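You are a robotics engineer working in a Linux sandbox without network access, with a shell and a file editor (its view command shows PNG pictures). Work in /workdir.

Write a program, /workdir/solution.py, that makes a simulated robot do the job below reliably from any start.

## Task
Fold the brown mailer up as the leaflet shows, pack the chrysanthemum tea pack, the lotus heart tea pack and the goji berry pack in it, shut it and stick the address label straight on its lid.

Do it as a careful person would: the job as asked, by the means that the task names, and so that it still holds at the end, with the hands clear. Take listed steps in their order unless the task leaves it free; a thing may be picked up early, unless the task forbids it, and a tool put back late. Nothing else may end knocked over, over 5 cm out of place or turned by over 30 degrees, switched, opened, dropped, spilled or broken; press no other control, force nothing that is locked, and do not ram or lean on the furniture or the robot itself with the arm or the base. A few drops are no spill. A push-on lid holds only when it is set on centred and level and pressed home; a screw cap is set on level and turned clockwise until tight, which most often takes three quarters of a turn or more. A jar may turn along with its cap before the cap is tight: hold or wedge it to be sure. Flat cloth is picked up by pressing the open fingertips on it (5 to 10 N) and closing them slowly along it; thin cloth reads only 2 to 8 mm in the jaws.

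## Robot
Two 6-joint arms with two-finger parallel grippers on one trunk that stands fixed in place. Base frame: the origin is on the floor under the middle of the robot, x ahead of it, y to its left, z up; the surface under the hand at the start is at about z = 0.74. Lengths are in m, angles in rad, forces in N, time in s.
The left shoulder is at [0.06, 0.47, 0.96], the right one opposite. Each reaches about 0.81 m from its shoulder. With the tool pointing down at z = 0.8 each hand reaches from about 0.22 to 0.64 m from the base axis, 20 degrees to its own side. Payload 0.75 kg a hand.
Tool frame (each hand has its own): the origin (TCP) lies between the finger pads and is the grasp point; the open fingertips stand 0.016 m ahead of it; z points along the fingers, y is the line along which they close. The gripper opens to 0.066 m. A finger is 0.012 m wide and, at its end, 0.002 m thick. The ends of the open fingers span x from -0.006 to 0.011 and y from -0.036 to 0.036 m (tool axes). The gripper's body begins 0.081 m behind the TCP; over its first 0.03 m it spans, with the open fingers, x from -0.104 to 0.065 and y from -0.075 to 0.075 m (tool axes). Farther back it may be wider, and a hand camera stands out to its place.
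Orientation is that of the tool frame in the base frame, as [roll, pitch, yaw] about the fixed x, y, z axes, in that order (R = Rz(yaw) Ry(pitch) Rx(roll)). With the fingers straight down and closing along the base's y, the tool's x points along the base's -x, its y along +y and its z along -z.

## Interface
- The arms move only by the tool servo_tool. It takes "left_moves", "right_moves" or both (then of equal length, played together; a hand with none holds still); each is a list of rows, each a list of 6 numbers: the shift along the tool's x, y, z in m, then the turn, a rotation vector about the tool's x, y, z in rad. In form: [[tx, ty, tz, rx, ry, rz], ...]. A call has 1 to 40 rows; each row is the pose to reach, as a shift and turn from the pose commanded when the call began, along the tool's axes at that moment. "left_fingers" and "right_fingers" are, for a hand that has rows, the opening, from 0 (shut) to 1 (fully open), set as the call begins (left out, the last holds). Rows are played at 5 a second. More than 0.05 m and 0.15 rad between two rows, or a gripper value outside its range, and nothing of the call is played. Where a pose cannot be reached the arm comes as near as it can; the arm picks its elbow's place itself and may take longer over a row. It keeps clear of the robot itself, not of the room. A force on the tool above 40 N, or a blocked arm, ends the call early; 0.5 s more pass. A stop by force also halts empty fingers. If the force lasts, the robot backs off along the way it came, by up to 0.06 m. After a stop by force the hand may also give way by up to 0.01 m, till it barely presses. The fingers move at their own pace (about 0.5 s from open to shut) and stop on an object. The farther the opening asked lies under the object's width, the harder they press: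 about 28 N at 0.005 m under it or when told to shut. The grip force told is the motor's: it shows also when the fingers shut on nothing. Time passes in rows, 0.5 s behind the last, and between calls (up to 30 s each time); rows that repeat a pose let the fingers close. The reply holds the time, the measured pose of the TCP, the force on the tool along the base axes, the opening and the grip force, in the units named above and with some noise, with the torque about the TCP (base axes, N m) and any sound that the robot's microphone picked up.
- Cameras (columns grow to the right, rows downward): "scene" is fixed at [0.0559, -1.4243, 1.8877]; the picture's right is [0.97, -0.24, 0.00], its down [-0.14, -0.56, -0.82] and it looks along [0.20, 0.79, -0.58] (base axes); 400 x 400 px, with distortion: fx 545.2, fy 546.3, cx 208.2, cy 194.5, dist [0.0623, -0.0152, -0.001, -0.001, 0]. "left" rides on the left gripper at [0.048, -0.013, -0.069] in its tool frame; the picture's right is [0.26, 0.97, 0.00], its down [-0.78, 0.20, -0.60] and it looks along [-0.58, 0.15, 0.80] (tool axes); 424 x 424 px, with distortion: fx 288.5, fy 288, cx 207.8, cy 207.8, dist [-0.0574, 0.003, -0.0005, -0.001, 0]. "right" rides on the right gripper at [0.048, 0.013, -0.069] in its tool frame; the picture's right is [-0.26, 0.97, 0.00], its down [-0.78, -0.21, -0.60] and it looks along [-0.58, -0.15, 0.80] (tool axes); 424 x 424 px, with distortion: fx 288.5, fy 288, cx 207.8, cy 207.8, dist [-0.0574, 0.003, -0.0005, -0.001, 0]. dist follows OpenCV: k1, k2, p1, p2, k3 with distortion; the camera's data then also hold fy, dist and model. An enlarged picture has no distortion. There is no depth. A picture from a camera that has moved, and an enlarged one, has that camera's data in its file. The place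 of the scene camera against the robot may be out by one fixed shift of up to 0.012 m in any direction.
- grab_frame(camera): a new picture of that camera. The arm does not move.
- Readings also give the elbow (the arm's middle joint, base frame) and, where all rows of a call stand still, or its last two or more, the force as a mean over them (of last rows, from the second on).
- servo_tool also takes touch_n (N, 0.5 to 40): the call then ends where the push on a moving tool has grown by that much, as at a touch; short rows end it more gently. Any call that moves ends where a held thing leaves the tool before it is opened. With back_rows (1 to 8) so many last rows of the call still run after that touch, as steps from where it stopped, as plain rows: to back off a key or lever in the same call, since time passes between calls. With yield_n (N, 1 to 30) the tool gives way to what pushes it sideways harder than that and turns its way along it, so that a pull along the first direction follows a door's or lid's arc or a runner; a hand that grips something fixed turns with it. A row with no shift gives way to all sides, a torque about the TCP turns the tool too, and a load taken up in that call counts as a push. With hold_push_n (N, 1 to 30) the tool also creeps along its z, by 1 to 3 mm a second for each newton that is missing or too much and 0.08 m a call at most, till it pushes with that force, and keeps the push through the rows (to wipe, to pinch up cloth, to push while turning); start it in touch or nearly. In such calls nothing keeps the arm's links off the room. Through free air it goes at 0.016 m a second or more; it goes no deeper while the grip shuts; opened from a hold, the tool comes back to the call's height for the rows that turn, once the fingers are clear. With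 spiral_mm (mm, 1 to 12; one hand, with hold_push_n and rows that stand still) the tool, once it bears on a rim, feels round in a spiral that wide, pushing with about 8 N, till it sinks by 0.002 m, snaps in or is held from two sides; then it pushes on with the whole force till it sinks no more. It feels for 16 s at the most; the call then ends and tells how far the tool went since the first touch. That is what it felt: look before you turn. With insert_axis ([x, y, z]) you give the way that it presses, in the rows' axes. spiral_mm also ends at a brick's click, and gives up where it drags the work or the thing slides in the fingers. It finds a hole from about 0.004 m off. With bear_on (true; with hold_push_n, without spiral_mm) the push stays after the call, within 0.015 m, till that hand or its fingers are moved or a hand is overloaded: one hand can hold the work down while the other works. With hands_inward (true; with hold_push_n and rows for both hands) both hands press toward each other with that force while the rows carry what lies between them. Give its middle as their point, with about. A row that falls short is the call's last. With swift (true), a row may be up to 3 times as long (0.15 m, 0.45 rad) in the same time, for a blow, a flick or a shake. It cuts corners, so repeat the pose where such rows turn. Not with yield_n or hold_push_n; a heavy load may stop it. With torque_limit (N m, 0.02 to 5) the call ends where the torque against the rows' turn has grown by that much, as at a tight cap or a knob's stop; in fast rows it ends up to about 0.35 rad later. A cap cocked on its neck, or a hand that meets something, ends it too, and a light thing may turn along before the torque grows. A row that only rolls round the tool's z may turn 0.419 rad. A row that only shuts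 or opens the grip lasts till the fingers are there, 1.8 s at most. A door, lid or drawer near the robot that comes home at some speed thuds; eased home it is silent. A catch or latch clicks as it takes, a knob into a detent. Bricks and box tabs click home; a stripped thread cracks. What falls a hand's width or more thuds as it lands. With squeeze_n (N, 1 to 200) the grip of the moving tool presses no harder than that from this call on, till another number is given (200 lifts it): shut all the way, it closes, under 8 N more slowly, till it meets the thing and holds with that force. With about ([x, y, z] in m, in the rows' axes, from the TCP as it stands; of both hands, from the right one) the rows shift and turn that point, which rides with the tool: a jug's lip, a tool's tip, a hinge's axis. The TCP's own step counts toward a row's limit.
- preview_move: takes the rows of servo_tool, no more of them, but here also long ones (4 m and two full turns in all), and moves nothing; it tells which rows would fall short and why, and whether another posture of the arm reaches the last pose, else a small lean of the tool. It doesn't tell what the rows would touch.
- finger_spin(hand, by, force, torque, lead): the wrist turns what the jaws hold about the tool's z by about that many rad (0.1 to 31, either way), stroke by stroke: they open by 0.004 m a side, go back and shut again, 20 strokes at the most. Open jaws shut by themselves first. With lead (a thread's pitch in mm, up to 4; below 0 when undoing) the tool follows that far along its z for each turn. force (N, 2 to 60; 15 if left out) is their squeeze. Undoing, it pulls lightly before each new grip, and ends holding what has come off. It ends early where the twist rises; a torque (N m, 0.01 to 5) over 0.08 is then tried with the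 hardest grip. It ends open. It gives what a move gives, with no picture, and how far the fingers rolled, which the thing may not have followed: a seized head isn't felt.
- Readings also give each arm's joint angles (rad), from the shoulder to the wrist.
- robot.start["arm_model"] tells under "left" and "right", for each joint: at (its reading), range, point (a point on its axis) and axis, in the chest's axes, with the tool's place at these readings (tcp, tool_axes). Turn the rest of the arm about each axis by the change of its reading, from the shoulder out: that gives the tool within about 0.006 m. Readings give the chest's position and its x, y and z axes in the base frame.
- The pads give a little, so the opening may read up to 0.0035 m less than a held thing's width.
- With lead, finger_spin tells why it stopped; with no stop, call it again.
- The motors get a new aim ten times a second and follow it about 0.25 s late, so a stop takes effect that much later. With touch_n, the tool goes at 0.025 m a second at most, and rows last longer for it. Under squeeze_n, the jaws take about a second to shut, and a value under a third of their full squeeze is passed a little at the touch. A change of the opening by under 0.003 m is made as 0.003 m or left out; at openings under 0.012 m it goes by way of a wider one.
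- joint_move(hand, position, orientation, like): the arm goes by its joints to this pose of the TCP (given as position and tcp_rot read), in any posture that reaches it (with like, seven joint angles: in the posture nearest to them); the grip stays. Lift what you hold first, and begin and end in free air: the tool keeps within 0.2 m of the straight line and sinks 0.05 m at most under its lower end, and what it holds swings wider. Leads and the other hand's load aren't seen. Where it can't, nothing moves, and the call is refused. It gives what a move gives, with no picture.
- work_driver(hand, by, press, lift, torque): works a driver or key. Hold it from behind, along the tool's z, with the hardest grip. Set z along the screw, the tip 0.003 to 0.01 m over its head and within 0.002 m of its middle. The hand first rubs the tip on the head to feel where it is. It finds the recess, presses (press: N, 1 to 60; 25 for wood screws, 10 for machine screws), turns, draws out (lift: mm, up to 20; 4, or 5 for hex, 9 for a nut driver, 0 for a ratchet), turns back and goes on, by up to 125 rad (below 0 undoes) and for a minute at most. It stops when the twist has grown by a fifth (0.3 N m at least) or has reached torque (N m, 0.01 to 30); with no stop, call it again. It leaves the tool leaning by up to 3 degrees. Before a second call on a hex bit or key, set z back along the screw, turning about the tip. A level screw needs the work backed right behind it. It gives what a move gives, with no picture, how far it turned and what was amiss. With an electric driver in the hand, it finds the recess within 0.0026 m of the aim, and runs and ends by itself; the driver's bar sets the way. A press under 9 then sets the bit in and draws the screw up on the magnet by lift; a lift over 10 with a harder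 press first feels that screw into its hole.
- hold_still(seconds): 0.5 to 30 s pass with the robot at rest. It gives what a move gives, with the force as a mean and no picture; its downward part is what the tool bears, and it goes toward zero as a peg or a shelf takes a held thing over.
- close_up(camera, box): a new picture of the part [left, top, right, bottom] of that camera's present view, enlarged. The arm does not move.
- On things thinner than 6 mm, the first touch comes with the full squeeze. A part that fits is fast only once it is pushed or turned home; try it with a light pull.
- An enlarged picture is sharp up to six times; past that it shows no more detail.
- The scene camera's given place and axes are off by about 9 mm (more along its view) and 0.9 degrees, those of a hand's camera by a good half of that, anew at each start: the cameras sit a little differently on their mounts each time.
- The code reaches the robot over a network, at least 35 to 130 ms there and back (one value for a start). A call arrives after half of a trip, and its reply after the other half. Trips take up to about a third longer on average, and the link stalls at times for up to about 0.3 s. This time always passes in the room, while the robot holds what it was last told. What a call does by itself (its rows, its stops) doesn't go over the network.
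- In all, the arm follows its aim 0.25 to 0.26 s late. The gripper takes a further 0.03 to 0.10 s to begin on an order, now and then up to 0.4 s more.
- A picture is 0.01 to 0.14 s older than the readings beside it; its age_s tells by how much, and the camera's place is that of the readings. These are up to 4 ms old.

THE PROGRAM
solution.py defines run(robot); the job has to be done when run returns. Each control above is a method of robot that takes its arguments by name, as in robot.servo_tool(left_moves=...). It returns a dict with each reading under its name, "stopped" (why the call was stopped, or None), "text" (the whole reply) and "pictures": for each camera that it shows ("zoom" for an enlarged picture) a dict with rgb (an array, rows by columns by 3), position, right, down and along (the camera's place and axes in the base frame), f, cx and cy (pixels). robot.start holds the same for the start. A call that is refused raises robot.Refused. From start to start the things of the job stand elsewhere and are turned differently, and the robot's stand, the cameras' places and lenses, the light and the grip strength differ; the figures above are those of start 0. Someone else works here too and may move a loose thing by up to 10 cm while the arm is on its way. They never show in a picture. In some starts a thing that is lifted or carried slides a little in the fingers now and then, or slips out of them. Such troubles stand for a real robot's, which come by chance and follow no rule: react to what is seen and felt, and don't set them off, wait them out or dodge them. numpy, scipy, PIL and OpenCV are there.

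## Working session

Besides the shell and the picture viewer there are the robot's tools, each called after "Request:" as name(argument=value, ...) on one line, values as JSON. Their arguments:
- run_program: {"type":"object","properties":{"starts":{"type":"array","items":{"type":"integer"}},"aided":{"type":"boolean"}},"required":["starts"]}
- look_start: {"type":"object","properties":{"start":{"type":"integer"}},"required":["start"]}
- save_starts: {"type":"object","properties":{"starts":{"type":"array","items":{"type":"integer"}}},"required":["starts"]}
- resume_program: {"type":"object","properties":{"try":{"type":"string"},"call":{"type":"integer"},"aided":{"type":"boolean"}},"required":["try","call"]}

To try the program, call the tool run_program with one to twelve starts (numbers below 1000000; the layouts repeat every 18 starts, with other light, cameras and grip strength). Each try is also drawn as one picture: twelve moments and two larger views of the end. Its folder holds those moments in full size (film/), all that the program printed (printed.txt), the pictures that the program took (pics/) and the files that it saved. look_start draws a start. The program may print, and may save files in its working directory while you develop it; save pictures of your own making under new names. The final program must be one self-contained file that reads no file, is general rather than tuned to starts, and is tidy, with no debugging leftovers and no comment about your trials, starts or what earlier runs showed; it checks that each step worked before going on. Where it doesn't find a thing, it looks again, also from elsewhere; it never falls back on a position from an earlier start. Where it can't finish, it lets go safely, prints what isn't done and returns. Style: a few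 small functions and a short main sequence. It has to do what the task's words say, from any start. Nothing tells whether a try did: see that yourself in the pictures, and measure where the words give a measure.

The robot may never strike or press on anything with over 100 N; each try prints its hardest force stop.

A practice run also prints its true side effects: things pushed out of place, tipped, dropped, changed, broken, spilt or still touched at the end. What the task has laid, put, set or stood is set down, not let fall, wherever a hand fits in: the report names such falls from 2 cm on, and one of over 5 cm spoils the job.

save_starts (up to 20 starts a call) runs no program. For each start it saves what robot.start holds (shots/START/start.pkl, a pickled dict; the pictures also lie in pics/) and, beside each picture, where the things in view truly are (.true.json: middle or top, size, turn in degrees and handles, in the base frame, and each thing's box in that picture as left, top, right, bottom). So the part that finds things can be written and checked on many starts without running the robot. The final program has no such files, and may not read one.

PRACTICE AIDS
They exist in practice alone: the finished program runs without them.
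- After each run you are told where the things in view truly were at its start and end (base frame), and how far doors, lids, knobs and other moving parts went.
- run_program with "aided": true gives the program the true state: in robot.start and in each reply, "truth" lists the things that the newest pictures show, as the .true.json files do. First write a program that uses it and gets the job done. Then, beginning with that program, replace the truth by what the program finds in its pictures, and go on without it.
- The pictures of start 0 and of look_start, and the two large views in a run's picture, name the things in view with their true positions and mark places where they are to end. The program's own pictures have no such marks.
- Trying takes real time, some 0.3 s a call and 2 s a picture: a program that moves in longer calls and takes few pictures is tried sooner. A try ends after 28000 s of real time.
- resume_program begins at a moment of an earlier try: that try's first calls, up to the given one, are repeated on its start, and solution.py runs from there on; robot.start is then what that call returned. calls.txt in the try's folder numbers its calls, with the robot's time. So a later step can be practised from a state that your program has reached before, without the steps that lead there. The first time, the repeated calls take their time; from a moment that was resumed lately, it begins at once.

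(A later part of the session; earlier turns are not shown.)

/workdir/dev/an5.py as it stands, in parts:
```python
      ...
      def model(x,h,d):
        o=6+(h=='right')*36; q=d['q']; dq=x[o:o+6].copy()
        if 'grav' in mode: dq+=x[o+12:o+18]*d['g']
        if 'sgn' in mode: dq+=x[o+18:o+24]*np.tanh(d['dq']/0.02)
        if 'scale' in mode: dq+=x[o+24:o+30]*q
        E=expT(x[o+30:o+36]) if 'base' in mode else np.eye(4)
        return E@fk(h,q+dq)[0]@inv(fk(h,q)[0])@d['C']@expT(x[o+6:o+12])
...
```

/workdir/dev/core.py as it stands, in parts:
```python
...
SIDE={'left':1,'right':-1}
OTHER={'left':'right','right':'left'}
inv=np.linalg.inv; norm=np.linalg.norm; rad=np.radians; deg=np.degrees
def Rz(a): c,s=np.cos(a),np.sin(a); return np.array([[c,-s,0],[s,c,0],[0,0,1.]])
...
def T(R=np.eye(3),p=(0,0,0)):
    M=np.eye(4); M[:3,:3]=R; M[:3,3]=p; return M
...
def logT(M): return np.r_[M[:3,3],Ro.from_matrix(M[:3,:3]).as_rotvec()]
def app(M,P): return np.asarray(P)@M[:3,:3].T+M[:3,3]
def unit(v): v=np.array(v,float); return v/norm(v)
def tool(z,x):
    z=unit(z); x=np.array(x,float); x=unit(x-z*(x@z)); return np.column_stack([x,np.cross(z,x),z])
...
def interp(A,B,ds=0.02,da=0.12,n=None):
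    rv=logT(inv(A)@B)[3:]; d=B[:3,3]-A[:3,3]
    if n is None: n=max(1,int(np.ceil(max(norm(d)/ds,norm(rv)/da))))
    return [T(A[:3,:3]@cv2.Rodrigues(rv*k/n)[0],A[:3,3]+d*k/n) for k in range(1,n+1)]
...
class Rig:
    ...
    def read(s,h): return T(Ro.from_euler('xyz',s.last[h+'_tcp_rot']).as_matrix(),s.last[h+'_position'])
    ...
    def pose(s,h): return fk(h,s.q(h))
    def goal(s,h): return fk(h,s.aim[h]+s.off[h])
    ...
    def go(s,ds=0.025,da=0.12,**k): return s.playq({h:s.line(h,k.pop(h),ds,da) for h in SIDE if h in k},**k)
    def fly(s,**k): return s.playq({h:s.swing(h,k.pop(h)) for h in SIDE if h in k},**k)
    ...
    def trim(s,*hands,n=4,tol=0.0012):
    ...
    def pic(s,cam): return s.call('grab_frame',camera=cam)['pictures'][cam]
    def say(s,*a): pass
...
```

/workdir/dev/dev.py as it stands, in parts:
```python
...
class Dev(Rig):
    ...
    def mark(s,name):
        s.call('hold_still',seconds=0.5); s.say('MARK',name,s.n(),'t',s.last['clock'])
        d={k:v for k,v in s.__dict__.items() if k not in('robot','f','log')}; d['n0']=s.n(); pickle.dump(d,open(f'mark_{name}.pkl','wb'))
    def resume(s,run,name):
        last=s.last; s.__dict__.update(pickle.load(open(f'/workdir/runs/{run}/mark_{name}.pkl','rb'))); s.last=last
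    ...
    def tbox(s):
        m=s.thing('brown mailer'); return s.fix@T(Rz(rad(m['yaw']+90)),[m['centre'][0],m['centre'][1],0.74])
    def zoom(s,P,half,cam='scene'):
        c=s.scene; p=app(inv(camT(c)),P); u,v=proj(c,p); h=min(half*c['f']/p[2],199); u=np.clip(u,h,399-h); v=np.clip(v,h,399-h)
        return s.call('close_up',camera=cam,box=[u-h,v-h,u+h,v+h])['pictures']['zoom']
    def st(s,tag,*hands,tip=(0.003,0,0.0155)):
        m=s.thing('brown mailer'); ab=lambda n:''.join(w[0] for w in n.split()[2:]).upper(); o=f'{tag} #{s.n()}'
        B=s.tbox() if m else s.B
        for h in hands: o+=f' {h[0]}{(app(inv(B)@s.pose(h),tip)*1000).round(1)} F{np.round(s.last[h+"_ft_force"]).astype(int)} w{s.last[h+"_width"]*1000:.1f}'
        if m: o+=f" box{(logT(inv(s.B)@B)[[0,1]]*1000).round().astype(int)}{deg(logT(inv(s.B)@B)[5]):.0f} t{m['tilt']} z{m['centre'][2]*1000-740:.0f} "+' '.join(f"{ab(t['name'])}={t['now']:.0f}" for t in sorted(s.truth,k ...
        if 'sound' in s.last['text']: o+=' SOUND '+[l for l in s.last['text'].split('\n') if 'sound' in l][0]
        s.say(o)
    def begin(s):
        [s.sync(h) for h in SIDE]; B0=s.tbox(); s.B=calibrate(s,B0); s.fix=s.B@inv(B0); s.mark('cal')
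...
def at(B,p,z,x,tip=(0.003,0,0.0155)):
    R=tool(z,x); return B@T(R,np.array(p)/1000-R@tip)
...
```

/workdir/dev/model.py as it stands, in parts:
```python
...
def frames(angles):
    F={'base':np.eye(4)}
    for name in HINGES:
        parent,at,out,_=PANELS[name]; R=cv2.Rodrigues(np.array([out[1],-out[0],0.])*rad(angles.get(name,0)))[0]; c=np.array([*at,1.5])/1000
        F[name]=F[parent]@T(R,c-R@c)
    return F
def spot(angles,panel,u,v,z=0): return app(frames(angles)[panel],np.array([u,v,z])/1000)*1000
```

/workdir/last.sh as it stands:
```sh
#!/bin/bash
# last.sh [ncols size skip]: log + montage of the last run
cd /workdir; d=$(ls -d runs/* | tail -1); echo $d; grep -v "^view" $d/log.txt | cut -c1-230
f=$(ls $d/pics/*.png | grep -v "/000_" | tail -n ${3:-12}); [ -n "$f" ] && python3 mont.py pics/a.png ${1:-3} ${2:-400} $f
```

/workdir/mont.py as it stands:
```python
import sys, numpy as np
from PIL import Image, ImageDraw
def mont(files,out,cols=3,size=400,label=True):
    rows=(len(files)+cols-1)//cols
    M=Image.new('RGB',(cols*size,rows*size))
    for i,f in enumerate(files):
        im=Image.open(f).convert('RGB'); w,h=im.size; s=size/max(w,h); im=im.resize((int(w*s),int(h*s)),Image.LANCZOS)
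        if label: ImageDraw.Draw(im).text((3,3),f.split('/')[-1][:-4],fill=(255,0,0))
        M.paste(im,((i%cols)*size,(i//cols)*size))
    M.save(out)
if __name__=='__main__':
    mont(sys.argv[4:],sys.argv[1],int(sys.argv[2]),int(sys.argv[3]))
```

```bash
cd /workdir; for s in 3 21 39; do grep -v "^view" runs/013_start$s/log.txt | cut -c1-150; done; python3 mont.py pics/a.png 4 400 $(ls runs/013_start3/pics/*.png | tail -11 | grep -v scene)
```

```text
calib [ 4.  2.  3. 12.  1.  3.  5.  3.  4.  1.  6. 16.  1.  1.] {'left': array([-0.007,  0.003, -0.007, -0.008,  0.004,  0.019]), 'right': array([ 0.0
MARK cal 27 t 23.9
low #34 r[ 232.3 -106.7    5.9] F[-1 -2 -2] w30.0 box[0 0]-0 t0 z1 
hold #35 l[-17.5  40.8   4.1] F[-3  7 17] w0.0 box[ 1 -1]1 t0 z1 
down #35 r[ 231.7 -109.1    0.6] F[-10  -6   6] w29.8 box[ 1 -1]1 t0 z1 
load #36 r[ 224.3 -103.3    0.6] F[14  0 -1] w31.0 box[ 1 -2]1 t0 z1 
MARK load 38 t 37.6
a2 #39 r[ 224.  -103.4    8.3] F[15  0 -3] w31.2 box[ 1 -2]1 t0 z1 BW=2 L=1
a5 #40 r[ 223.4 -103.3   16.5] F[15  0 -3] w31.2 box[ 1 -2]1 t0 z1 BW=4 L=3
a10 #41 r[223.7 -99.7  30. ] F[14  3 -2] w30.7 box[ 1 -2]-0 t0 z1 BW=7 L=5 RLW=2
a20 #42 r[ 216.3 -101.8   55.4] F[12  1 -2] w30.7 box[ 0 -2]-0 t0 z1 BW=12 L=11 RLW=3
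a35 #45 r[189.3 -92.9  92.4] F[ 8  5 -2] w30.0 box[ 0 -2]-0 t0 z1 BW=3 RLW=1
a50 #46 r[162.9 -94.1 125.1] F[ 7  5 -2] w30.0 box[ 0 -2]-0 t0 z1 BW=3 RLW=1
a65 #47 r[126.8 -95.1 147.8] F[ 7  4 -1] w30.0 box[ 0 -2]-0 t0 z1 BW=3 RLW=1
a80 #48 r[ 86.  -97.8 161.1] F[ 5  4 -1] w30.0 box[ 0 -2]-0 t0 z1 BW=3
off #52 r[  92.9 -200.7  208.3] F[5 3 0] w30.0 box[ 0 -2]-0 t0 z1 BW=3
hold #52 l[-17.8  41.2   4.1] F[-2  6 20] w0.0 box[ 0 -2]-0 t0 z1 BW=3
low #58 r[-127.1  -42.1   60.8] F[ 2 -5  3] w0.0 box[ 0 -2]-0 t0 z1 BW=3
load #59 r[-127.1  -41.8   61. ] F[ 2 -5  3] w0.0 box[ 0 -2]-0 t0 z1 BW=3
a4 #61 r[-126.9  -34.4   77.3] F[ 0  0 -3] w0.0 box[ 0 -2]-0 t0 z1 BW=3
a10 #62 r[-127.2  -34.4   84.2] F[ 0 -1 -4] w0.0 box[ 0 -2]-0 t0 z1 BW=3
a20 #63 r[-125.2  -35.8   92.6] F[-2 -1 -4] w0.0 box[ 0 -2]-0 t0 z1 BW=3
a35 #64 r[-121.6  -37.1  106.9] F[ 0  0 -2] w0.0 box[ 0 -2]-0 t0 z1 BW=3
a50 #65 r[-111.4  -38.5  118.4] F[-2 -1 -3] w0.0 box[ 0 -2]-0 t0 z1 BW=3
a65 #66 r[-100.3  -37.5  128.3] F[ 0  0 -3] w0.0 box[ 0 -2]-0 t0 z1 BW=3
a80 #67 r[-87.7 -42.7 123.9] F[-2 -5  0] w0.0 box[ 0 -2]-0 t0 z1 BW=3
off #71 r[ -94.4 -141.8  186.3] F[2 6 0] w0.0 box[ 0 -2]-0 t0 z1 BW=3
hold #71 l[-17.7  41.1   4.1] F[-2  5 19] w0.0 box[ 0 -2]-0 t0 z1 BW=3
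MARK end 72 t 72.2
calib [ 3.  1.  3.  8.  4.  2.  5.  3.  2.  2.  9. 19.  0.  0.] {'left': array([-0.007,  0.002, -0.005, -0.008,  0.004,  0.019]), 'right': array([ 0.0
MARK cal 27 t 27.7
low #34 r[ 235.4 -104.3   11.1] F[-2 -1 -2] w0.0 box[0 0]-0 t0 z1 
hold #35 l[-19.7  42.3   4.3] F[-7 12 27] w0.0 box[ 1 -2]-0 t0 z1 
down #35 r[ 234.8 -103.1   -0.1] F[-7 -3  3] w0.0 box[ 1 -2]-0 t0 z1 
load #36 r[ 226.7 -104.3   -0.3] F[13 -2 -3] w0.0 box[ 1 -2]-0 t0 z1 
MARK load 38 t 43.1
a2 #39 r[ 226.7 -104.7    4.4] F[17 -1 -2] w0.0 box[ 1 -2]-0 t0 z1 BW=1
a5 #40 r[ 225.9 -104.7   13.4] F[17  0 -2] w0.0 box[ 1 -2]-0 t0 z1 BW=3 L=3
a10 #41 r[212.1 -94.8  23.1] F[ 9  4 -3] w0.0 box[ 1 -2]-0 t0 z1 RLW=1
a20 #42 r[204.9 -95.2  51.3] F[ 7  5 -2] w0.0 box[ 1 -2]-0 t0 z1 RLW=1
a35 #45 r[185.1 -95.9  87.9] F[ 7  4 -2] w0.0 box[ 1 -2]-0 t0 z1 RLW=1
a50 #46 r[156.3 -97.6 119.9] F[ 7  4 -1] w0.0 box[ 1 -2]-0 t0 z1 RLW=1
a65 #47 r[121.3 -99.2 142.9] F[6 4 0] w0.0 box[ 1 -2]-0 t0 z1 RLW=1
a80 #48 r[  81.8 -101.   156.2] F[5 4 0] w0.0 box[ 1 -2]-0 t0 z1 
off #52 r[  85.7 -200.3  203.2] F[6 2 0] w0.0 box[ 1 -2]-0 t0 z1 
hold #52 l[-19.5  41.9   4.3] F[-5  9 22] w0.0 box[ 1 -2]-0 t0 z1 
low #58 r[-125.7  -42.3   65.6] F[ 3 -6  4] w0.0 box[ 1 -2]-0 t0 z1 
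load #59 r[-125.8  -41.9   65.7] F[ 2 -7  4] w0.0 box[ 1 -2]-0 t0 z1 
a4 #61 r[-127.1  -37.4   81.2] F[ 0 -1 -2] w0.0 box[ 1 -2]-0 t0 z1 
a10 #62 r[-127.3  -36.9   88.4] F[ 0 -1 -3] w0.0 box[ 1 -2]-0 t0 z1 
a20 #63 r[-126.2  -38.    97.4] F[-1 -1 -4] w0.0 box[ 1 -2]-0 t0 z1 
a35 #64 r[-123.   -37.7  112.4] F[-1 -1 -3] w0.0 box[ 1 -2]-0 t0 z1 
a50 #65 r[-112.6  -39.4  123.7] F[-1 -1 -3] w0.0 box[ 1 -2]-0 t0 z1 
a65 #66 r[-99.9 -40.1 131. ] F[-1 -1 -3] w0.0 box[ 1 -2]-0 t0 z1 
a80 #67 r[-85.  -41.9 137.5] F[-2 -4  0] w0.0 box[ 1 -2]-0 t0 z1 
off #71 r[ -91.5 -144.4  190.4] F[2 5 0] w0.0 box[ 1 -2]-0 t0 z1 
hold #71 l[-19.1  41.6   4.4] F[-4  8 22] w0.0 box[ 1 -2]-0 t0 z1 
MARK end 72 t 83.4
calib [ 2.  2.  4.  5.  5.  2. 11.  2.  7.  2.  6. 19.  1.  1.] {'left': array([-0.006,  0.002, -0.005, -0.008,  0.004,  0.019]), 'right': array([ 0.0
MARK cal 27 t 24.9
low #34 r[ 233.7 -106.2    8.2] F[ 8  6 -3] w0.0 box[0 0]-0 t0 z1 
hold #35 l[-19.7  42.5   4.2] F[-2  2 23] w0.0 box[ 1 -2]1 t0 z1 
down #35 r[ 229.4 -109.1   -0.9] F[-1 -2  5] w0.0 box[ 1 -2]1 t0 z1 
load #36 r[ 226.8 -104.5   -0.9] F[14 -6 -2] w0.0 box[ 0 -2]-0 t0 z1 
MARK load 38 t 40.0
a2 #39 r[ 226.3 -105.2    4.8] F[14 -4 -4] w0.0 box[ 0 -2]-0 t0 z1 BW=2 L=1
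a5 #40 r[ 225.8 -105.1   12.4] F[16 -3 -3] w0.0 box[ 0 -2]-0 t0 z1 BW=3 L=2
a10 #41 r[209.5 -89.9  24.5] F[ 7  5 -3] w0.0 box[ 0 -2]-0 t0 z1 RLW=1
a20 #42 r[203.1 -90.9  52.1] F[ 8  5 -2] w0.0 box[ 0 -2]-0 t0 z1 RLW=1
a35 #45 r[183.5 -92.4  89.8] F[ 7  5 -2] w0.0 box[ 0 -2]-0 t0 z1 RLW=1
a50 #46 r[156.6 -94.4 119.3] F[ 7  5 -1] w0.0 box[ 0 -2]-0 t0 z1 RLW=1
a65 #47 r[119.3 -96.8 142.9] F[ 6  4 -1] w0.0 box[ 0 -2]-0 t0 z1 RLW=1
a80 #48 r[  80.8 -100.1  155.4] F[6 4 0] w0.0 box[ 0 -2]-0 t0 z1 
off #52 r[  87.1 -199.4  204. ] F[5 4 0] w0.0 box[ 0 -2]-0 t0 z1 
hold #52 l[-19.8  41.8   4.2] F[-3  6 21] w0.0 box[ 0 -2]-0 t0 z1 
low #58 r[-128.   -47.5   64.3] F[ 0 -6  1] w0.0 box[ 0 -2]-0 t0 z1 
load #59 r[-100.8  -52.2   57.6] F[-2 -3  1] w0.0 box[ 0 -2]-0 t0 z1 
a4 #61 r[-94.2 -42.3  79.4] F[ 0 -1 -3] w0.0 box[ 0 -2]-0 t0 z1 
a10 #62 r[-94.7 -43.2  86. ] F[ 0  0 -4] w0.0 box[ 0 -2]-0 t0 z1 
a20 #63 r[-92.  -45.1  95. ] F[ 0 -1 -4] w0.0 box[ 0 -2]-0 t0 z1 
a35 #64 r[-91.  -45.1 108.7] F[ 0 -1 -4] w0.0 box[ 0 -2]-0 t0 z1 
a50 #65 r[-82.1 -47.4 119.4] F[ 0  0 -3] w0.0 box[ 0 -2]-0 t0 z1 
a65 #66 r[-72.  -45.8 128.9] F[-2 -2 -3] w0.0 box[ 0 -2]-0 t0 z1 
a80 #67 r[-60.7 -52.2 122.8] F[-2 -6  1] w0.0 box[ 0 -2]-0 t0 z1 
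off #71 r[ -65.4 -142.9  198. ] F[3 5 1] w0.0 box[ 0 -2]-0 t0 z1 
hold #71 l[-19.6  41.5   4.1] F[-3  5 21] w0.0 box[ 0 -2]-0 t0 z1 
MARK end 72 t 78.6
```

View /workdir/pics/a.png

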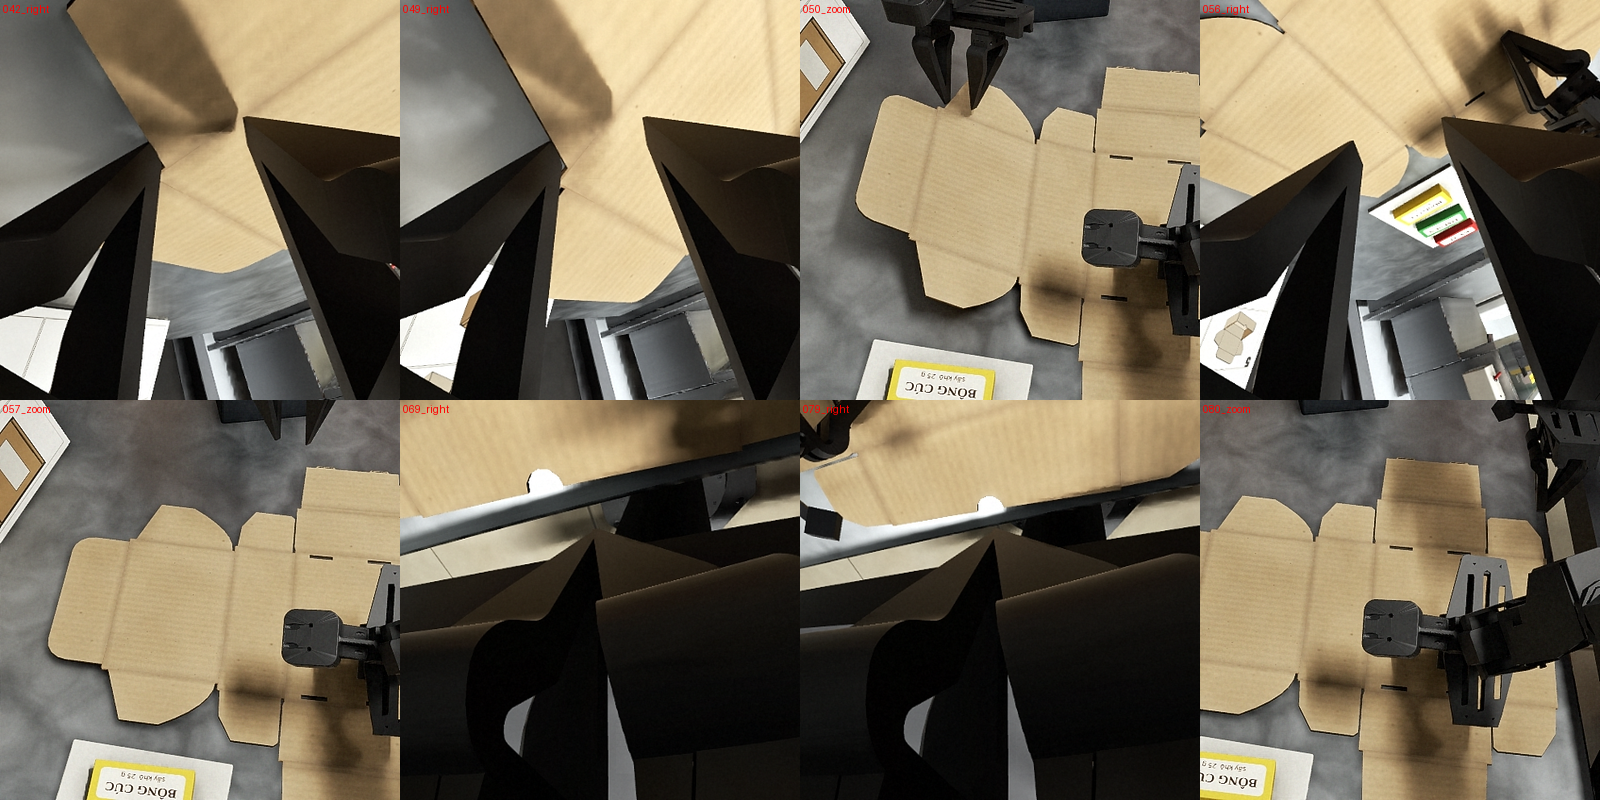

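```bash
cd /workdir
python3 - <<'E'
d=open('dev/dev.py').read()
d=d.replace("    def begin(s):","""    def see(s,pic=True):
        if pic: s.pic('scene')
        s.B=s.tbox(); s.ang=dict(getattr(s,'ang',{}))
        for t in s.truth:
            if 'now' in t: s.ang[NAMES[t['name'][13:]]]=t['now']
        return s.B
    def angles(s): return ' '.join(f'{k}={v:.0f}' for k,v in sorted((NAMES[t['name'][13:]],t['now']) for t in s.truth if 'now' in t) if abs(v)>1.5)
    def begin(s):""")
d=d.replace("""+' '.join(f"{ab(t['name'])}={t['now']:.0f}" for t in sorted(s.truth,key=lambda t:t['name']) if 'now' in t and abs(t['now'])>0.6)""","+s.angles()")
d=d.replace(""" t{m['tilt']} z{m['centre'][2]*1000-740:.0f} \"""",""" "+(f"TILT{m['tilt']} " if m['tilt'] else '')+\"\"""")
d=d.replace("*1000).round(1)} F","*1000).round().astype(int)} F").replace(""" w{s.last[h+"_width"]*1000:.1f}'""","""'""")
d=d.replace("        s.say(o)","        s.say(' '.join(o.split()))")
d+='''NAMES={'front wall':'front','back wall':'back','lid':'lid','tuck flap':'tuck'}
for a_,b_ in (('left','L'),('right','R')): NAMES.update({f'{a_} {k}':v+b_ for k,v in {'front ear':'fear','back ear':'bear','outer wall':'outer','wall top':'top','inner wall':'inner','lid wing':'wing'}.items()})
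'''
open('dev/dev.py','w').write(d)
E
cat > dev/steps.py <<'E'
# ---- steps
UP=np.array([0,0,1.]); U=np.array([1.,0,0]); V=np.array([0,1.,0]); TAG={'left':'L','right':'R'}
def place(x,y,yaw=0): return T(Rz(rad(yaw)),[x,y,0.74])
def holder(B,h,u,v,z,lean=0.6,back=0.2): return at(B,[u,SIDE[h]*v,z],[back,-SIDE[h]*lean,-1],[-1,0,0])
def slide(g,goal,v=80):
    B=g.B; H=lambda B,h,z:holder(B,h,0,v,z)
    g.fly(**{h:H(B,h,130) for h in SIDE},left_fingers=0,right_fingers=0)
    g.go(**{h:H(B,h,15) for h in SIDE}); g.go(ds=0.006,**{h:[H(B,h,3),(H(B,h,3),-10*UP)] for h in SIDE})
    way=interp(B,goal,0.008,0.04); d=unit(goal[:3,3]-B[:3,3]+1e-9)
    g.go(**{h:[(H(M,h,3),-10*UP+3*d) for M in way]+[(H(goal,h,3),-10*UP),H(goal,h,12),H(goal,h,60)] for h in SIDE})
    g.see(); g.say('slid',(logT(inv(goal)@g.B)[[0,1,5]]*1000).round())
def hold(g,h,u,v,force=15,**k):
    H=lambda z:holder(g.B,h,u,v,z,**k)
    g.go(**{h:[H(60),H(15)],h+'_fingers':0}); g.go(ds=0.006,**{h:[H(3),(H(3),-force*UP)]})
def pad(B,n,z,side,w):
    R=tool(z,np.cross(n,z)*np.sign(np.cross(n,z)@side)); tip=np.array([0.008 if R[2,0]<0 else -0.002,np.sign(R[:,1]@n)*w/2,0.0155])
    return lambda p:at(B,p,z,R[:,0],tip),tip
def lift_lid(g,h):
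    s=SIDE[h]; B=g.B; R=B[:3,:3]; n=np.array([.94,s*.345,0]); t=np.array([-.345,s*.94,0]); c=np.array([226.5,s*102.5,0]); w=0.05
    hold(g,OTHER[h],-20,50); P,tip=pad(B,n,-UP-0.25*n-0.35*t,t,w); st=lambda tag:g.st(tag,h,tip=tip)
    g.fly(**{h:P(c+8*n+100*UP),h+'_fingers':w/0.066}); g.go(**{h:P(c+8*n+8*UP)}); g.trim(h); st('low')
    g.go(ds=0.003,**{h:[P(c+8*n),(P(c+8*n),-2*UP),(P(c),-2*UP),(P(c),R@(-8*n)-2*UP)]}); st('load')
    for a in [3,10,20,30,40,50]:
        F=frames({'back':a})['back']
        g.go(ds=0.008,**{h:(P(app(F,(c-n*np.interp(a,[5,30],[0,3]))/1000)*1000),R@F[:3,:3]@(-7*n+1.5*UP))}); st(f'a{a}')
    p=spot({'back':50},'back',*c); g.go(**{h:[P(p+15*UP),P(p+15*UP+80*n)]}); g.see(); st('off'); g.mark('lid1')
    e=spot(g.ang,'wing'+TAG[h],*c); depth=min(e[2]-4,30); zt=P(c)[:3,2]@R; P2=lambda p:P(p+depth*zt+0.1*depth*n)
    g.go(**{h:[P2(e+25*n+60*UP),P2(e+12*n),P2(e)]}); st('under'); g.pic(h); g.pic('scene')
    for a in np.arange(g.ang['back']+15,101,15):
        g.go(**{h:P2(spot({**g.ang,'back':a},'wing'+TAG[h],*c)-2*n)},ds=0.012); st(f'a{a:.0f}')
    g.zoom(app(B,[0.1,0,0.08]),0.2)
    g.go(**{h:[T(p=[0,0,0.06])@g.goal(h),T(p=[0,s*0.1,0.06])@g.goal(h)]}); g.see(); st('off')
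def lift_front(g,h):
    s=SIDE[h]; B=g.B; R=B[:3,:3]; n=-U; t=s*V; c=np.array([-124,s*55,0.]); w=0.066
    hold(g,OTHER[h],20,70,back=0); P,tip=pad(B,n,-UP-0.1*n-0.15*t,t,w); st=lambda tag:g.st(tag,h,tip=tip)
    g.fly(**{h:P(c+5*n+100*UP),h+'_fingers':1}); g.go(**{h:P(c+5*n+8*UP)}); g.trim(h); st('low')
    g.go(ds=0.003,**{h:[P(c+5*n),(P(c+5*n),-2*UP),(P(c),-2*UP),(P(c),R@(-10*n)-2*UP)]}); st('load')
    for a in [5,15,30,45,60,75]:
        F=frames({'front':a})['front']
        g.go(ds=0.005,**{h:(P(app(F,c/1000)*1000),R@F[:3,:3]@(-10*n+3*UP))}); st(f'a{a}')
    g.zoom(app(B,[0,0,0.06]),0.2)
    p=spot({'front':75},'front',*c); g.go(**{h:[P(p+15*UP),P(p+60*UP+60*t)]}); g.see(); st('off')
def rise(g,*hands,dz=0.06): g.go(**{h:[T(p=[0,0,0.008])@g.goal(h),T(p=[0,0,dz])@g.goal(h)] for h in hands})
E
cat > mk.sh <<'E'
#!/bin/bash
cd /workdir; cat dev/core.py dev/model.py dev/dev.py dev/steps.py "$@" > solution.py; python3 -m py_compile solution.py
E
cat > dev/e.py <<'E'
def main(g):
    g.resume('013_start3','cal'); g.see(); slide(g,place(0.31,-0.01)); g.mark('A')
    lift_lid(g,'right'); rise(g,'left'); g.mark('lid')
    slide(g,place(0.375,-0.02)); g.mark('B'); lift_front(g,'right'); g.mark('front')
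E
./mk.sh dev/e.py
```

```text
(no output)
```

Request:
resume_program(try="013_start3", call=27, aided=true)

```text
start 3: the program ran to its end; ended at 105 s after 64 calls; force stops 1, the hardest at 40 N; side effects: tp box is still touched; picture: runs/014_start3/film.png
truly, at the start (base frame, m): brown mailer middle [0.328, -0.001, 0.741], turned -94.0 degrees; chrysanthemum tea pack middle [0.521, 0.203, 0.756], turned -4.0 degrees; brown mailer inside top [0.332, -0.001, 0.743], turned -94.0 degrees; lotus heart tea pack middle [0.532, 0.29, 0.756], turned -11.0 degrees; goji berry pack middle [0.543, 0.378, 0.756], turned -5.0 degrees; address label middle [0.382, -0.39, 0.815], turned -79.0 degrees; brown mailer left inner wall middle [0.34, 0.201, 0.742], turned to -0.0 degrees (shut 90.0, open 0.0); brown mailer left wall top middle [0.338, 0.165, 0.742], turned to -0.0 degrees (shut 90.0, open 0.0); brown mailer left outer wall middle [0.336, 0.13, 0.741], turned to 0.0 degrees (shut 90.0, open 0.0); brown mailer right front ear middle [0.23, -0.117, 0.741], turned to -0.0 degrees (shut 90.0, open 0.0); brown mailer right outer wall middle [0.32, -0.132, 0.741], turned to 0.0 degrees (shut 90.0, open 0.0); brown mailer front wall middle [0.237, 0.005, 0.741], turned to 0.0 degrees (shut 90.0, open 0.0); brown mailer right wall top middle [0.318, -0.168, 0.741], turned to -0.0 degrees (shut 90.0, open 0.0); brown mailer left back ear middle [0.425, 0.114, 0.741], turned to 0.0 degrees (shut 90.0, open 0.0); brown mailer left front ear middle [0.245, 0.125, 0.741], turned to -0.0 degrees (shut 90.0, open 0.0); brown mailer right inner wall middle [0.316, -0.203, 0.741], turned to -0.0 degrees (shut 90.0, open 0.0)
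truly, at the end (base frame, m): brown mailer middle [0.313, -0.015, 0.741], turned -92.0 degrees; chrysanthemum tea pack middle [0.521, 0.203, 0.756], turned -4.0 degrees; brown mailer inside top [0.317, -0.016, 0.743], turned -92.0 degrees; lotus heart tea pack middle [0.532, 0.29, 0.756], turned -11.0 degrees; goji berry pack middle [0.543, 0.378, 0.756], turned -5.0 degrees; address label middle [0.382, -0.39, 0.815], turned -79.0 degrees; brown mailer left outer wall middle [0.317, 0.116, 0.742], turned to 0.0 degrees (shut 90.0, open 0.0); brown mailer left back ear middle [0.407, 0.103, 0.742], turned to -0.0 degrees (shut 90.0, open 0.0); brown mailer left wall top middle [0.319, 0.151, 0.742], turned to -0.0 degrees (shut 90.0, open 0.0); brown mailer back wall middle [0.405, -0.018, 0.743], turned to 1.8 degrees (shut 90.0, open 0.0); brown mailer left front ear middle [0.227, 0.109, 0.742], turned to 0.0 degrees (shut 90.0, open 0.0); brown mailer left inner wall middle [0.32, 0.187, 0.742], turned to -0.0 degrees (shut 90.0, open 0.0); brown mailer front wall middle [0.222, -0.012, 0.742], turned to 0.0 degrees (shut 90.0, open 0.0); brown mailer left lid wing middle [0.499, 0.09, 0.745], turned to -0.0 degrees (shut 90.0, open 0.0); brown mailer lid middle [0.494, -0.021, 0.745], turned to -0.8 degrees (shut 90.0, open 0.0); brown mailer right back ear middle [0.399, -0.14, 0.742], turned to -0.0 degrees (shut 90.0, open 0.0)
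truly, parts that move: brown mailer left inner wall turns from 90 (shut) to 0 (open) degrees: -0 at the start, -0 to -0 on the way, -0 at the end; brown mailer left wall top turns from 90 (shut) to 0 (open) degrees: -0 at the start, -0 to -0 on the way, -0 at the end; brown mailer left outer wall turns from 90 (shut) to 0 (open) degrees: 0 at the start, 0 to 0 on the way, 0 at the end; brown mailer right front ear turns from 90 (shut) to 0 (open) degrees: -0 at the start, -0 to -0 on the way, 0 at the end; brown mailer right outer wall turns from 90 (shut) to 0 (open) degrees: 0 at the start, 0 to 0.1 on the way, 0 at the end; brown mailer front wall turns from 90 (shut) to 0 (open) degrees: 0 at the start, 0 to 0 on the way, 0 at the end; brown mailer right wall top turns from 90 (shut) to 0 (open) degrees: -0 at the start, -0 to -0 on the way, 0 at the end; brown mailer left back ear turns from 90 (shut) to 0 (open) degrees: 0 at the start, 0 to 0 on the way, -0 at the end
```

```bash
cd /workdir; ./last.sh 4 400 8
```

```text
runs/014_start3
slid [  3.   2. -14.]
MARK A 34 t 35.8
low #42 r[ 230 -102 8] F[-8 -5 2] box[ 2 -3]0
load #43 r[ 225 -102 1] F[12 -1 -1] box[ 2 -3]0
a3 #44 r[ 225 -102 9] F[10 -1 -2] box[ 2 -3]0 back=2
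a10 #45 r[ 223 -102 26] F[14 1 -4] box[ 2 -3]0 back=6 lid=4 wingR=2
a20 #46 r[ 215 -102 56] F[14 1 -3] box[ 2 -3]0 back=12 lid=11 wingR=4
a30 #47 r[194 -93 79] F[7 5 0] box[ 2 -3]0 back=3
a40 #48 r[176 -93 99] F[ 8 4 -1] box[ 2 -3]0 back=3
a50 #49 r[158 -94 120] F[ 7 4 -1] box[ 2 -3]0 back=3
off #51 r[ 236 -126 142] F[-10 -5 -2] box[0 0]0 back=3
MARK lid1 52 t 58.5
under #53 r[ 226 -100 4] F[10 6 -4] box[0 0]0 back=3
a18 #56 r[ 218 -100 47] F[ 8 5 -2] box[0 0]0
a33 #57 r[200 -99 86] F[ 8 4 -1] box[0 0]0
a48 #58 r[172 -99 121] F[ 8 5 -1] box[0 0]0
a63 #59 r[133 -99 146] F[7 4 0] box[0 0]0
a78 #60 r[ 94 -99 160] F[ 6 4 -1] box[0 0]0
a93 #61 r[ 50 -99 165] F[4 5 0] box[0 0]0
off #64 r[ 51 -194 226] F[5 3 1] box[0 0]0
MARK lid 66 t 73.7
STOP stopped in row 3 (left hand): the force on the tool passed its limit at 40 N (the readings are from after the stop); the commanded pose is now the measured one
slid [-53.   8. -14.]
MARK B 72 t 81.7
low #80 r[-125 -51 76] F[-1 -1 0] box[-2 0]0 back=2
load #81 r[-105 -48 74] F[-2 -3 1] box[-2 0]0 back=2
a5 #82 r[-100 -41 95] F[ 0 -1 -3] box[-2 0]0 back=2
a15 #83 r[-100 -42 104] F[ 0 0 -3] box[-2 0]0 back=2
a30 #84 r[-95 -44 118] F[-1 0 -3] box[-2 0]0 back=2
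a45 #85 r[-87 -47 129] F[ 0 -1 -3] box[-2 0]0 back=2
a60 #86 r[-76 -49 138] F[ 0 -1 -3] box[-2 0]0 back=2
a75 #87 r[-67 -52 140] F[-4 -5 0] box[-2 0]0 back=2
off #90 r[ -77 -110 204] F[2 5 0] box[0 0]0 back=2
MARK front 91 t 104.7
```

```bash
cd /workdir; cat > dev/an.py <<'E'
import sys,pickle; sys.path.insert(0,'/workdir/dev')
from viz import *
exec(open('/workdir/dev/dev.py').read().split("def variant")[1].split('\n',1)[1])
def load(run): return pickle.load(open(f'/workdir/runs/{run}/log.pkl','rb'))
def angs(r): return {NAMES[t['name'][13:]]:t['now'] for t in r['truth'] if 'now' in t}
E
cat > /tmp/a.py <<'E'
exec(open('/workdir/dev/an.py').read())
for run,n0,rng,w in [('014_start3',27,range(42,48),0.05),('013_start3',0,[34,35,36,39,40,41,42,45],0.03)]:
  L=load(run); mk=pickle.load(open('/workdir/runs/013_start3/mark_cal.pkl','rb'))
  for i in rng:
    r=L[i-n0][2]; m=[t for t in r['truth'] if t['name']=='brown mailer'][0]; B=mk['fix']@T(Rz(rad(m['yaw']+90)),[*m['centre'][:2],0.74]); a=angs(r); F=frames(a)['wingR']
    M=inv(F)@inv(B)@r['pose']['right']; w=r['right_width']; sg=np.sign(M[0,1])
    print(i,r['clock'],w,app(M,[0.008,sg*w/2,0.0155])*1000,app(M,[-0.002,sg*w/2,0.0155])*1000,{k:v for k,v in a.items() if abs(v)>.2},r['right_ft_force'])
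E
python3 /tmp/a.py
```

```text
42 45.8 0.0499 [ 229.67 -101.59    8.45] [232.93 -92.73  11.73] {} [-7.8, -4.7, 1.8]
43 48.2 0.0508 [ 225.86 -102.12    0.8 ] [229.1  -93.25   4.1 ] {} [11.7, -1.2, -0.8]
44 49.1 0.0512 [ 225.66 -102.15    0.12] [229.11 -93.36   3.43] {'wingR': 1.3, 'lid': 1.4, 'back': 1.9} [10.4, -1.2, -2.2]
45 50.3 0.0507 [ 225.12 -102.47    0.55] [228.93 -93.7    3.49] {'wingR': 2.0, 'lid': 4.5, 'back': 5.8} [13.5, 0.8, -3.5]
46 51.6 0.0508 [ 225.42 -102.57    0.96] [229.74 -93.87   3.32] {'wingR': 3.9, 'lid': 10.8, 'back': 12.5} [13.8, 1.0, -2.8]
47 53.0 0.0499 [198.02 -93.74  71.19] [201.38 -84.87  74.37] {'wingR': 0.7, 'back': 3.1} [6.8, 4.6, -0.4]Traceback (most recent call last):
  File "/tmp/a.py", line 6, in <module>
    M=inv(F)@inv(B)@r['pose']['right']; w=r['right_width']; sg=np.sign(M[0,1])
                                          ~^^^^^^^^^^^^^^^
KeyError: 'right_width'
```

```bash
cd /workdir; cat > dev/e.py <<'E'
def main(g):
    g.resume('014_start3','A'); g.see(); h='right'
    s=SIDE[h]; B=g.B; R=B[:3,:3]; n=np.array([.94,s*.345,0]); t=np.array([-.345,s*.94,0]); c=np.array([226.5,s*102.5,0]); w=0.05
    hold(g,OTHER[h],-20,50)
    for F0,side in [(4,0.35),(7,0.05)]:
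      B=g.see()
      P,tip=pad(B,n,-UP-0.25*n-side*t,t,w); st=lambda tag:g.st(tag,h,tip=tip)
      g.fly(**{h:P(c+8*n+100*UP),h+'_fingers':w/0.066}); g.go(**{h:P(c+8*n+8*UP)}); g.trim(h); st('low')
      g.go(ds=0.003,**{h:[P(c+8*n),(P(c+8*n),-2*UP),(P(c),-2*UP),(P(c),R@(-F0*n)-2*UP)]}); st('load')
      for a in [10,18,20,22,24,26,28,30,35,45]:
        F=frames({'back':a})['back']
        g.go(ds=0.008,**{h:(P(app(F,c/1000)*1000),R@F[:3,:3]@(-F0*n+1.5*UP))}); A={NAMES[t['name'][13:]]:t['now'] for t in g.truth if 'now' in t}
        q=app(inv(g.tbox()@frames(A)['wingR'])@g.pose(h),tip)*1000; g.say(a,q.round(1),g.angles(),g.last['right_ft_force'])
        if q[2]>10: break
      rise(g,h)
E
./mk.sh dev/e.py
```

```text
(no output)
```

Request:
resume_program(try="014_start3", call=34, aided=true)

```text
start 3: the program ran to its end; ended at 52 s after 15 calls; force stops 0; side effects: tp box is still touched; picture: runs/015_start3/film.png
truly, at the start (base frame, m): brown mailer middle [0.328, -0.001, 0.741], turned -94.0 degrees; chrysanthemum tea pack middle [0.521, 0.203, 0.756], turned -4.0 degrees; brown mailer inside top [0.332, -0.001, 0.743], turned -94.0 degrees; lotus heart tea pack middle [0.532, 0.29, 0.756], turned -11.0 degrees; goji berry pack middle [0.543, 0.378, 0.756], turned -5.0 degrees; address label middle [0.382, -0.39, 0.815], turned -79.0 degrees; brown mailer left inner wall middle [0.34, 0.201, 0.742], turned to -0.0 degrees (shut 90.0, open 0.0); brown mailer left wall top middle [0.338, 0.165, 0.742], turned to -0.0 degrees (shut 90.0, open 0.0); brown mailer left outer wall middle [0.336, 0.13, 0.741], turned to 0.0 degrees (shut 90.0, open 0.0); brown mailer right front ear middle [0.23, -0.117, 0.741], turned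 to -0.0 degrees (shut 90.0, open 0.0); brown mailer right outer wall middle [0.32, -0.132, 0.741], turned to 0.0 degrees (shut 90.0, open 0.0); brown mailer front wall middle [0.237, 0.005, 0.741], turned to 0.0 degrees (shut 90.0, open 0.0); brown mailer right wall top middle [0.318, -0.168, 0.741], turned to -0.0 degrees (shut 90.0, open 0.0); brown mailer left back ear middle [0.425, 0.114, 0.741], turned to 0.0 degrees (shut 90.0, open 0.0); brown mailer left front ear middle [0.245, 0.125, 0.741], turned to -0.0 degrees (shut 90.0, open 0.0); brown mailer right inner wall middle [0.316, -0.203, 0.741], turned to -0.0 degrees (shut 90.0, open 0.0)
truly, at the end (base frame, m): brown mailer middle [0.308, -0.015, 0.741], turned -92.0 degrees; chrysanthemum tea pack middle [0.521, 0.203, 0.756], turned -4.0 degrees; brown mailer inside top [0.312, -0.015, 0.743], turned -92.0 degrees; lotus heart tea pack middle [0.532, 0.29, 0.756], turned -11.0 degrees; goji berry pack middle [0.543, 0.378, 0.756], turned -5.0 degrees; address label middle [0.382, -0.39, 0.815], turned -79.0 degrees; brown mailer left outer wall middle [0.312, 0.116, 0.742], turned to 0.0 degrees (shut 90.0, open 0.0); brown mailer left front ear middle [0.222, 0.109, 0.742], turned to 0.0 degrees (shut 90.0, open 0.0); brown mailer front wall middle [0.217, -0.012, 0.742], turned to 0.1 degrees (shut 90.0, open 0.0); brown mailer left wall top middle [0.313, 0.152, 0.742], turned to -0.0 degrees (shut 90.0, open 0.0); brown mailer left back ear middle [0.402, 0.103, 0.742], turned to -0.0 degrees (shut 90.0, open 0.0); brown mailer back wall middle [0.4, -0.018, 0.742], turned to 0.2 degrees (shut 90.0, open 0.0); brown mailer right lid wing middle [0.486, -0.132, 0.742], turned to 1.0 degrees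 (shut 90.0, open 0.0); brown mailer left inner wall middle [0.315, 0.187, 0.742], turned to -0.0 degrees (shut 90.0, open 0.0); brown mailer lid middle [0.489, -0.021, 0.742], turned to -0.3 degrees (shut 90.0, open 0.0); brown mailer right back ear middle [0.394, -0.139, 0.742], turned to -0.0 degrees (shut 90.0, open 0.0)
truly, parts that move: brown mailer left inner wall turns from 90 (shut) to 0 (open) degrees: -0 at the start, -0 to -0 on the way, -0 at the end; brown mailer left wall top turns from 90 (shut) to 0 (open) degrees: -0 at the start, -0 to -0 on the way, -0 at the end; brown mailer left outer wall turns from 90 (shut) to 0 (open) degrees: 0 at the start, 0 to 0 on the way, 0 at the end; brown mailer right front ear turns from 90 (shut) to 0 (open) degrees: -0 at the start, -0 to -0 on the way, 0 at the end; brown mailer right outer wall turns from 90 (shut) to 0 (open) degrees: 0 at the start, 0 to 0 on the way, 0 at the end; brown mailer front wall turns from 90 (shut) to 0 (open) degrees: 0 at the start, 0 to 0.1 on the way, 0.1 at the end; brown mailer right wall top turns from 90 (shut) to 0 (open) degrees: -0 at the start, -0 to -0 on the way, -0 at the end; brown mailer left back ear turns from 90 (shut) to 0 (open) degrees: 0 at the start, 0 to 0 on the way, -0 at the end
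```

```bash
cd /workdir; ./last.sh 4 400 8
```

```text
runs/015_start3
low #44 r[ 234 -103 9] F[ 6 4 -2] box[0 0]0
load #45 r[ 226 -103 0] F[7 1 0] box[0 0]0
10 [ 224.8 -103.6    0.5] back=6 lid=4 wingR=2 [6.3, -0.1, -3.2]
18 [213.2 -98.1  47.6]  [8.4, 6.0, -2.2]
Traceback (most recent call last):
  File "solution.py", line 300, in run
    try: main(g)
         ~~~~^^^
  File "solution.py", line 358, in main
    g.fly(**{h:P(c+8*n+100*UP),h+'_fingers':w/0.066}); g.go(**{h:P(c+8*n+8*UP)}); g.trim(h); st('low')
    ~~~~~^^^^^^^^^^^^^^^^^^^^^^^^^^^^^^^^^^^^^^^^^^^^
  File "solution.py", line 104, in fly
    def fly(s,**k): return s.playq({h:s.swing(h,k.pop(h)) for h in SIDE if h in k},**k)
                                      ~~~~~~~^^^^^^^^^^^^
  File "solution.py", line 99, in swing
    if not okq(qb,0.0): raise Unreachable(f'{h} {G} {qb}')
                        ^^^^^^^^^^^^^^^^^^^^^^^^^^^^^^^^^^
<run_path>.Unreachable: right [[-0.357 -0.91  -0.209  0.53 ]
 [-0.933  0.336  0.132 -0.107]
 [-0.05   0.242 -0.969  0.861]
 [ 0.     0.     0.     1.   ]] None
```

```bash
cd /workdir; cat > /tmp/a.py <<'E'
exec(open('/workdir/dev/an.py').read())
L=load('014_start3')
for i in [29,30,31,32,66,67,68,69,70]:
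    n,k,r=L[i-27]
    if n!='servo_tool': continue
    print(i,len(k['left_moves']),*[(r['pose'][h][:3,3]*1000).round() for h in SIDE],r['left_ft_force'],r['right_ft_force'],r['stopped'] and 'STOP')
print(np.array(L[70-27][1]['left_moves'])[:4]*1000)
mk=pickle.load(open('/workdir/runs/014_start3/mark_lid.pkl','rb')); print(mk['lag'])
E
python3 /tmp/a.py
```

```text
29 22 [336.  93. 876.] [327. -90. 875.] [0.7, -1.0, 1.7] [0.5, 0.7, 1.9] None
30 5 [337.  95. 762.] [327. -91. 761.] [-1.9, 2.6, 2.3] [-2.8, -3.3, 2.5] None
31 5 [339.  92. 757.] [331. -88. 758.] [-8.4, 11.0, 23.6] [-6.2, -10.0, 25.2] None
32 9 [306.  83. 802.] [ 306. -101.  804.] [-1.0, 0.2, -2.5] [1.2, 0.8, -2.1] None
67 10 [316.  79. 875.] [ 316. -100.  885.] [-0.1, -0.5, -3.1] [1.0, 1.0, 1.5] None
68 5 [315.  81. 766.] [315. -99. 769.] [-0.2, 1.0, 1.1] [-1.1, -0.3, 1.7] None
69 5 [316.  79. 757.] [317. -99. 758.] [-7.2, 10.0, 27.0] [-1.6, -1.5, 15.8] None
70 13 [321.  75. 759.] [ 324. -100.  759.] [1.2, -3.0, -1.5] [4.2, 0.2, 2.0] STOP
[[-11.24  -2.12   0.8    5.49  -6.1   -9.33]
 [-18.34  -2.97   2.59   5.92  -6.45 -10.75]
 [-25.43  -3.8    4.38   6.26  -6.75 -12.16]
 [-32.52  -4.61   6.17   6.52  -7.04 -13.57]]
{'left': array([[0., 0., 0., 0., 0., 0.],
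       [0., 0., 0., 0., 0., 0.]]), 'right': array([[ 0.  , -0.01, -0.  ,  0.  ,  0.  , -0.  ],
       [-0.  , -0.01, -0.01,  0.  ,  0.  ,  0.  ]])}
```

```bash
cd /workdir; python3 - <<'E'
s=open('dev/steps.py').read()
s=s.replace("(H(B,h,3),-10*UP)] for h","(H(B,h,3),-5*UP)] for h").replace("way=interp(B,goal,0.008,0.04)","way=interp(B,goal,0.005,0.03)").replace("-10*UP+3*d","-5*UP+1.5*d").replace("(H(goal,h,3),-10*UP)","(H(goal,h,3),-5*UP)")
open('dev/steps.py','w').write(s)
E
cat > dev/e.py <<'E'
def trial(g,h,panel,hinge,c,n,t,out,side,w,F0,perp,As):
    B=g.see(); R=B[:3,:3]; c=np.array(c,float)
    P,tip=pad(B,n,-UP-out*n-side*t,t,w); st=lambda tag:g.st(tag,h,tip=tip)
    g.fly(**{h:P(c+6*n+70*UP),h+'_fingers':w/0.066}); g.go(**{h:P(c+6*n+8*UP)}); g.trim(h); st('low')
    g.go(ds=0.003,**{h:[P(c+6*n),(P(c+6*n),-2*UP),(P(c),-2*UP),(P(c),R@(-F0*n)-2*UP)]}); st('load')
    for a in As:
        F=frames({hinge:a})[hinge]
        g.go(ds=0.008,**{h:(P(app(F,c/1000)*1000),R@F[:3,:3]@(-F0*n+perp*UP))}); A={NAMES[t['name'][13:]]:t['now'] for t in g.truth if 'now' in t}
        q=app(inv(g.tbox()@frames(A)[panel])@g.pose(h),tip)*1000; g.say(a,q.round(1),g.angles(),g.last['right_ft_force'],g.last['right_width'],g.last['left_ft_force'])
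        if q[2]>10: break
    rise(g,h,dz=0.02); g.go(**{h:T(p=[0,-0.1,0.05])@g.goal(h)}); g.see(); st('off')
def main(g):
    g.resume('014_start3','A'); g.see(); h='right'; s=-1
    slide(g,place(0.375,-0.02)); g.mark('B'); hold(g,'left',20,70,back=0)
    trial(g,h,'front','front',[-124,-55,0],-U,-V,0.1,0.03,0.066,14,4,[3,6,9,12,16,20,30,45,60])
    rise(g,'left'); slide(g,place(0.31,-0.01)); hold(g,'left',-20,50)
    trial(g,h,'wingR','back',[226.5,-102.5,0],np.array([.94,s*.345,0]),np.array([-.345,s*.94,0]),0.25,0.35,0.05,11,2,[10,18,22,26,30,35,45,55]); g.mark('x')
E
./mk.sh dev/e.py
```

```text
(no output)
```

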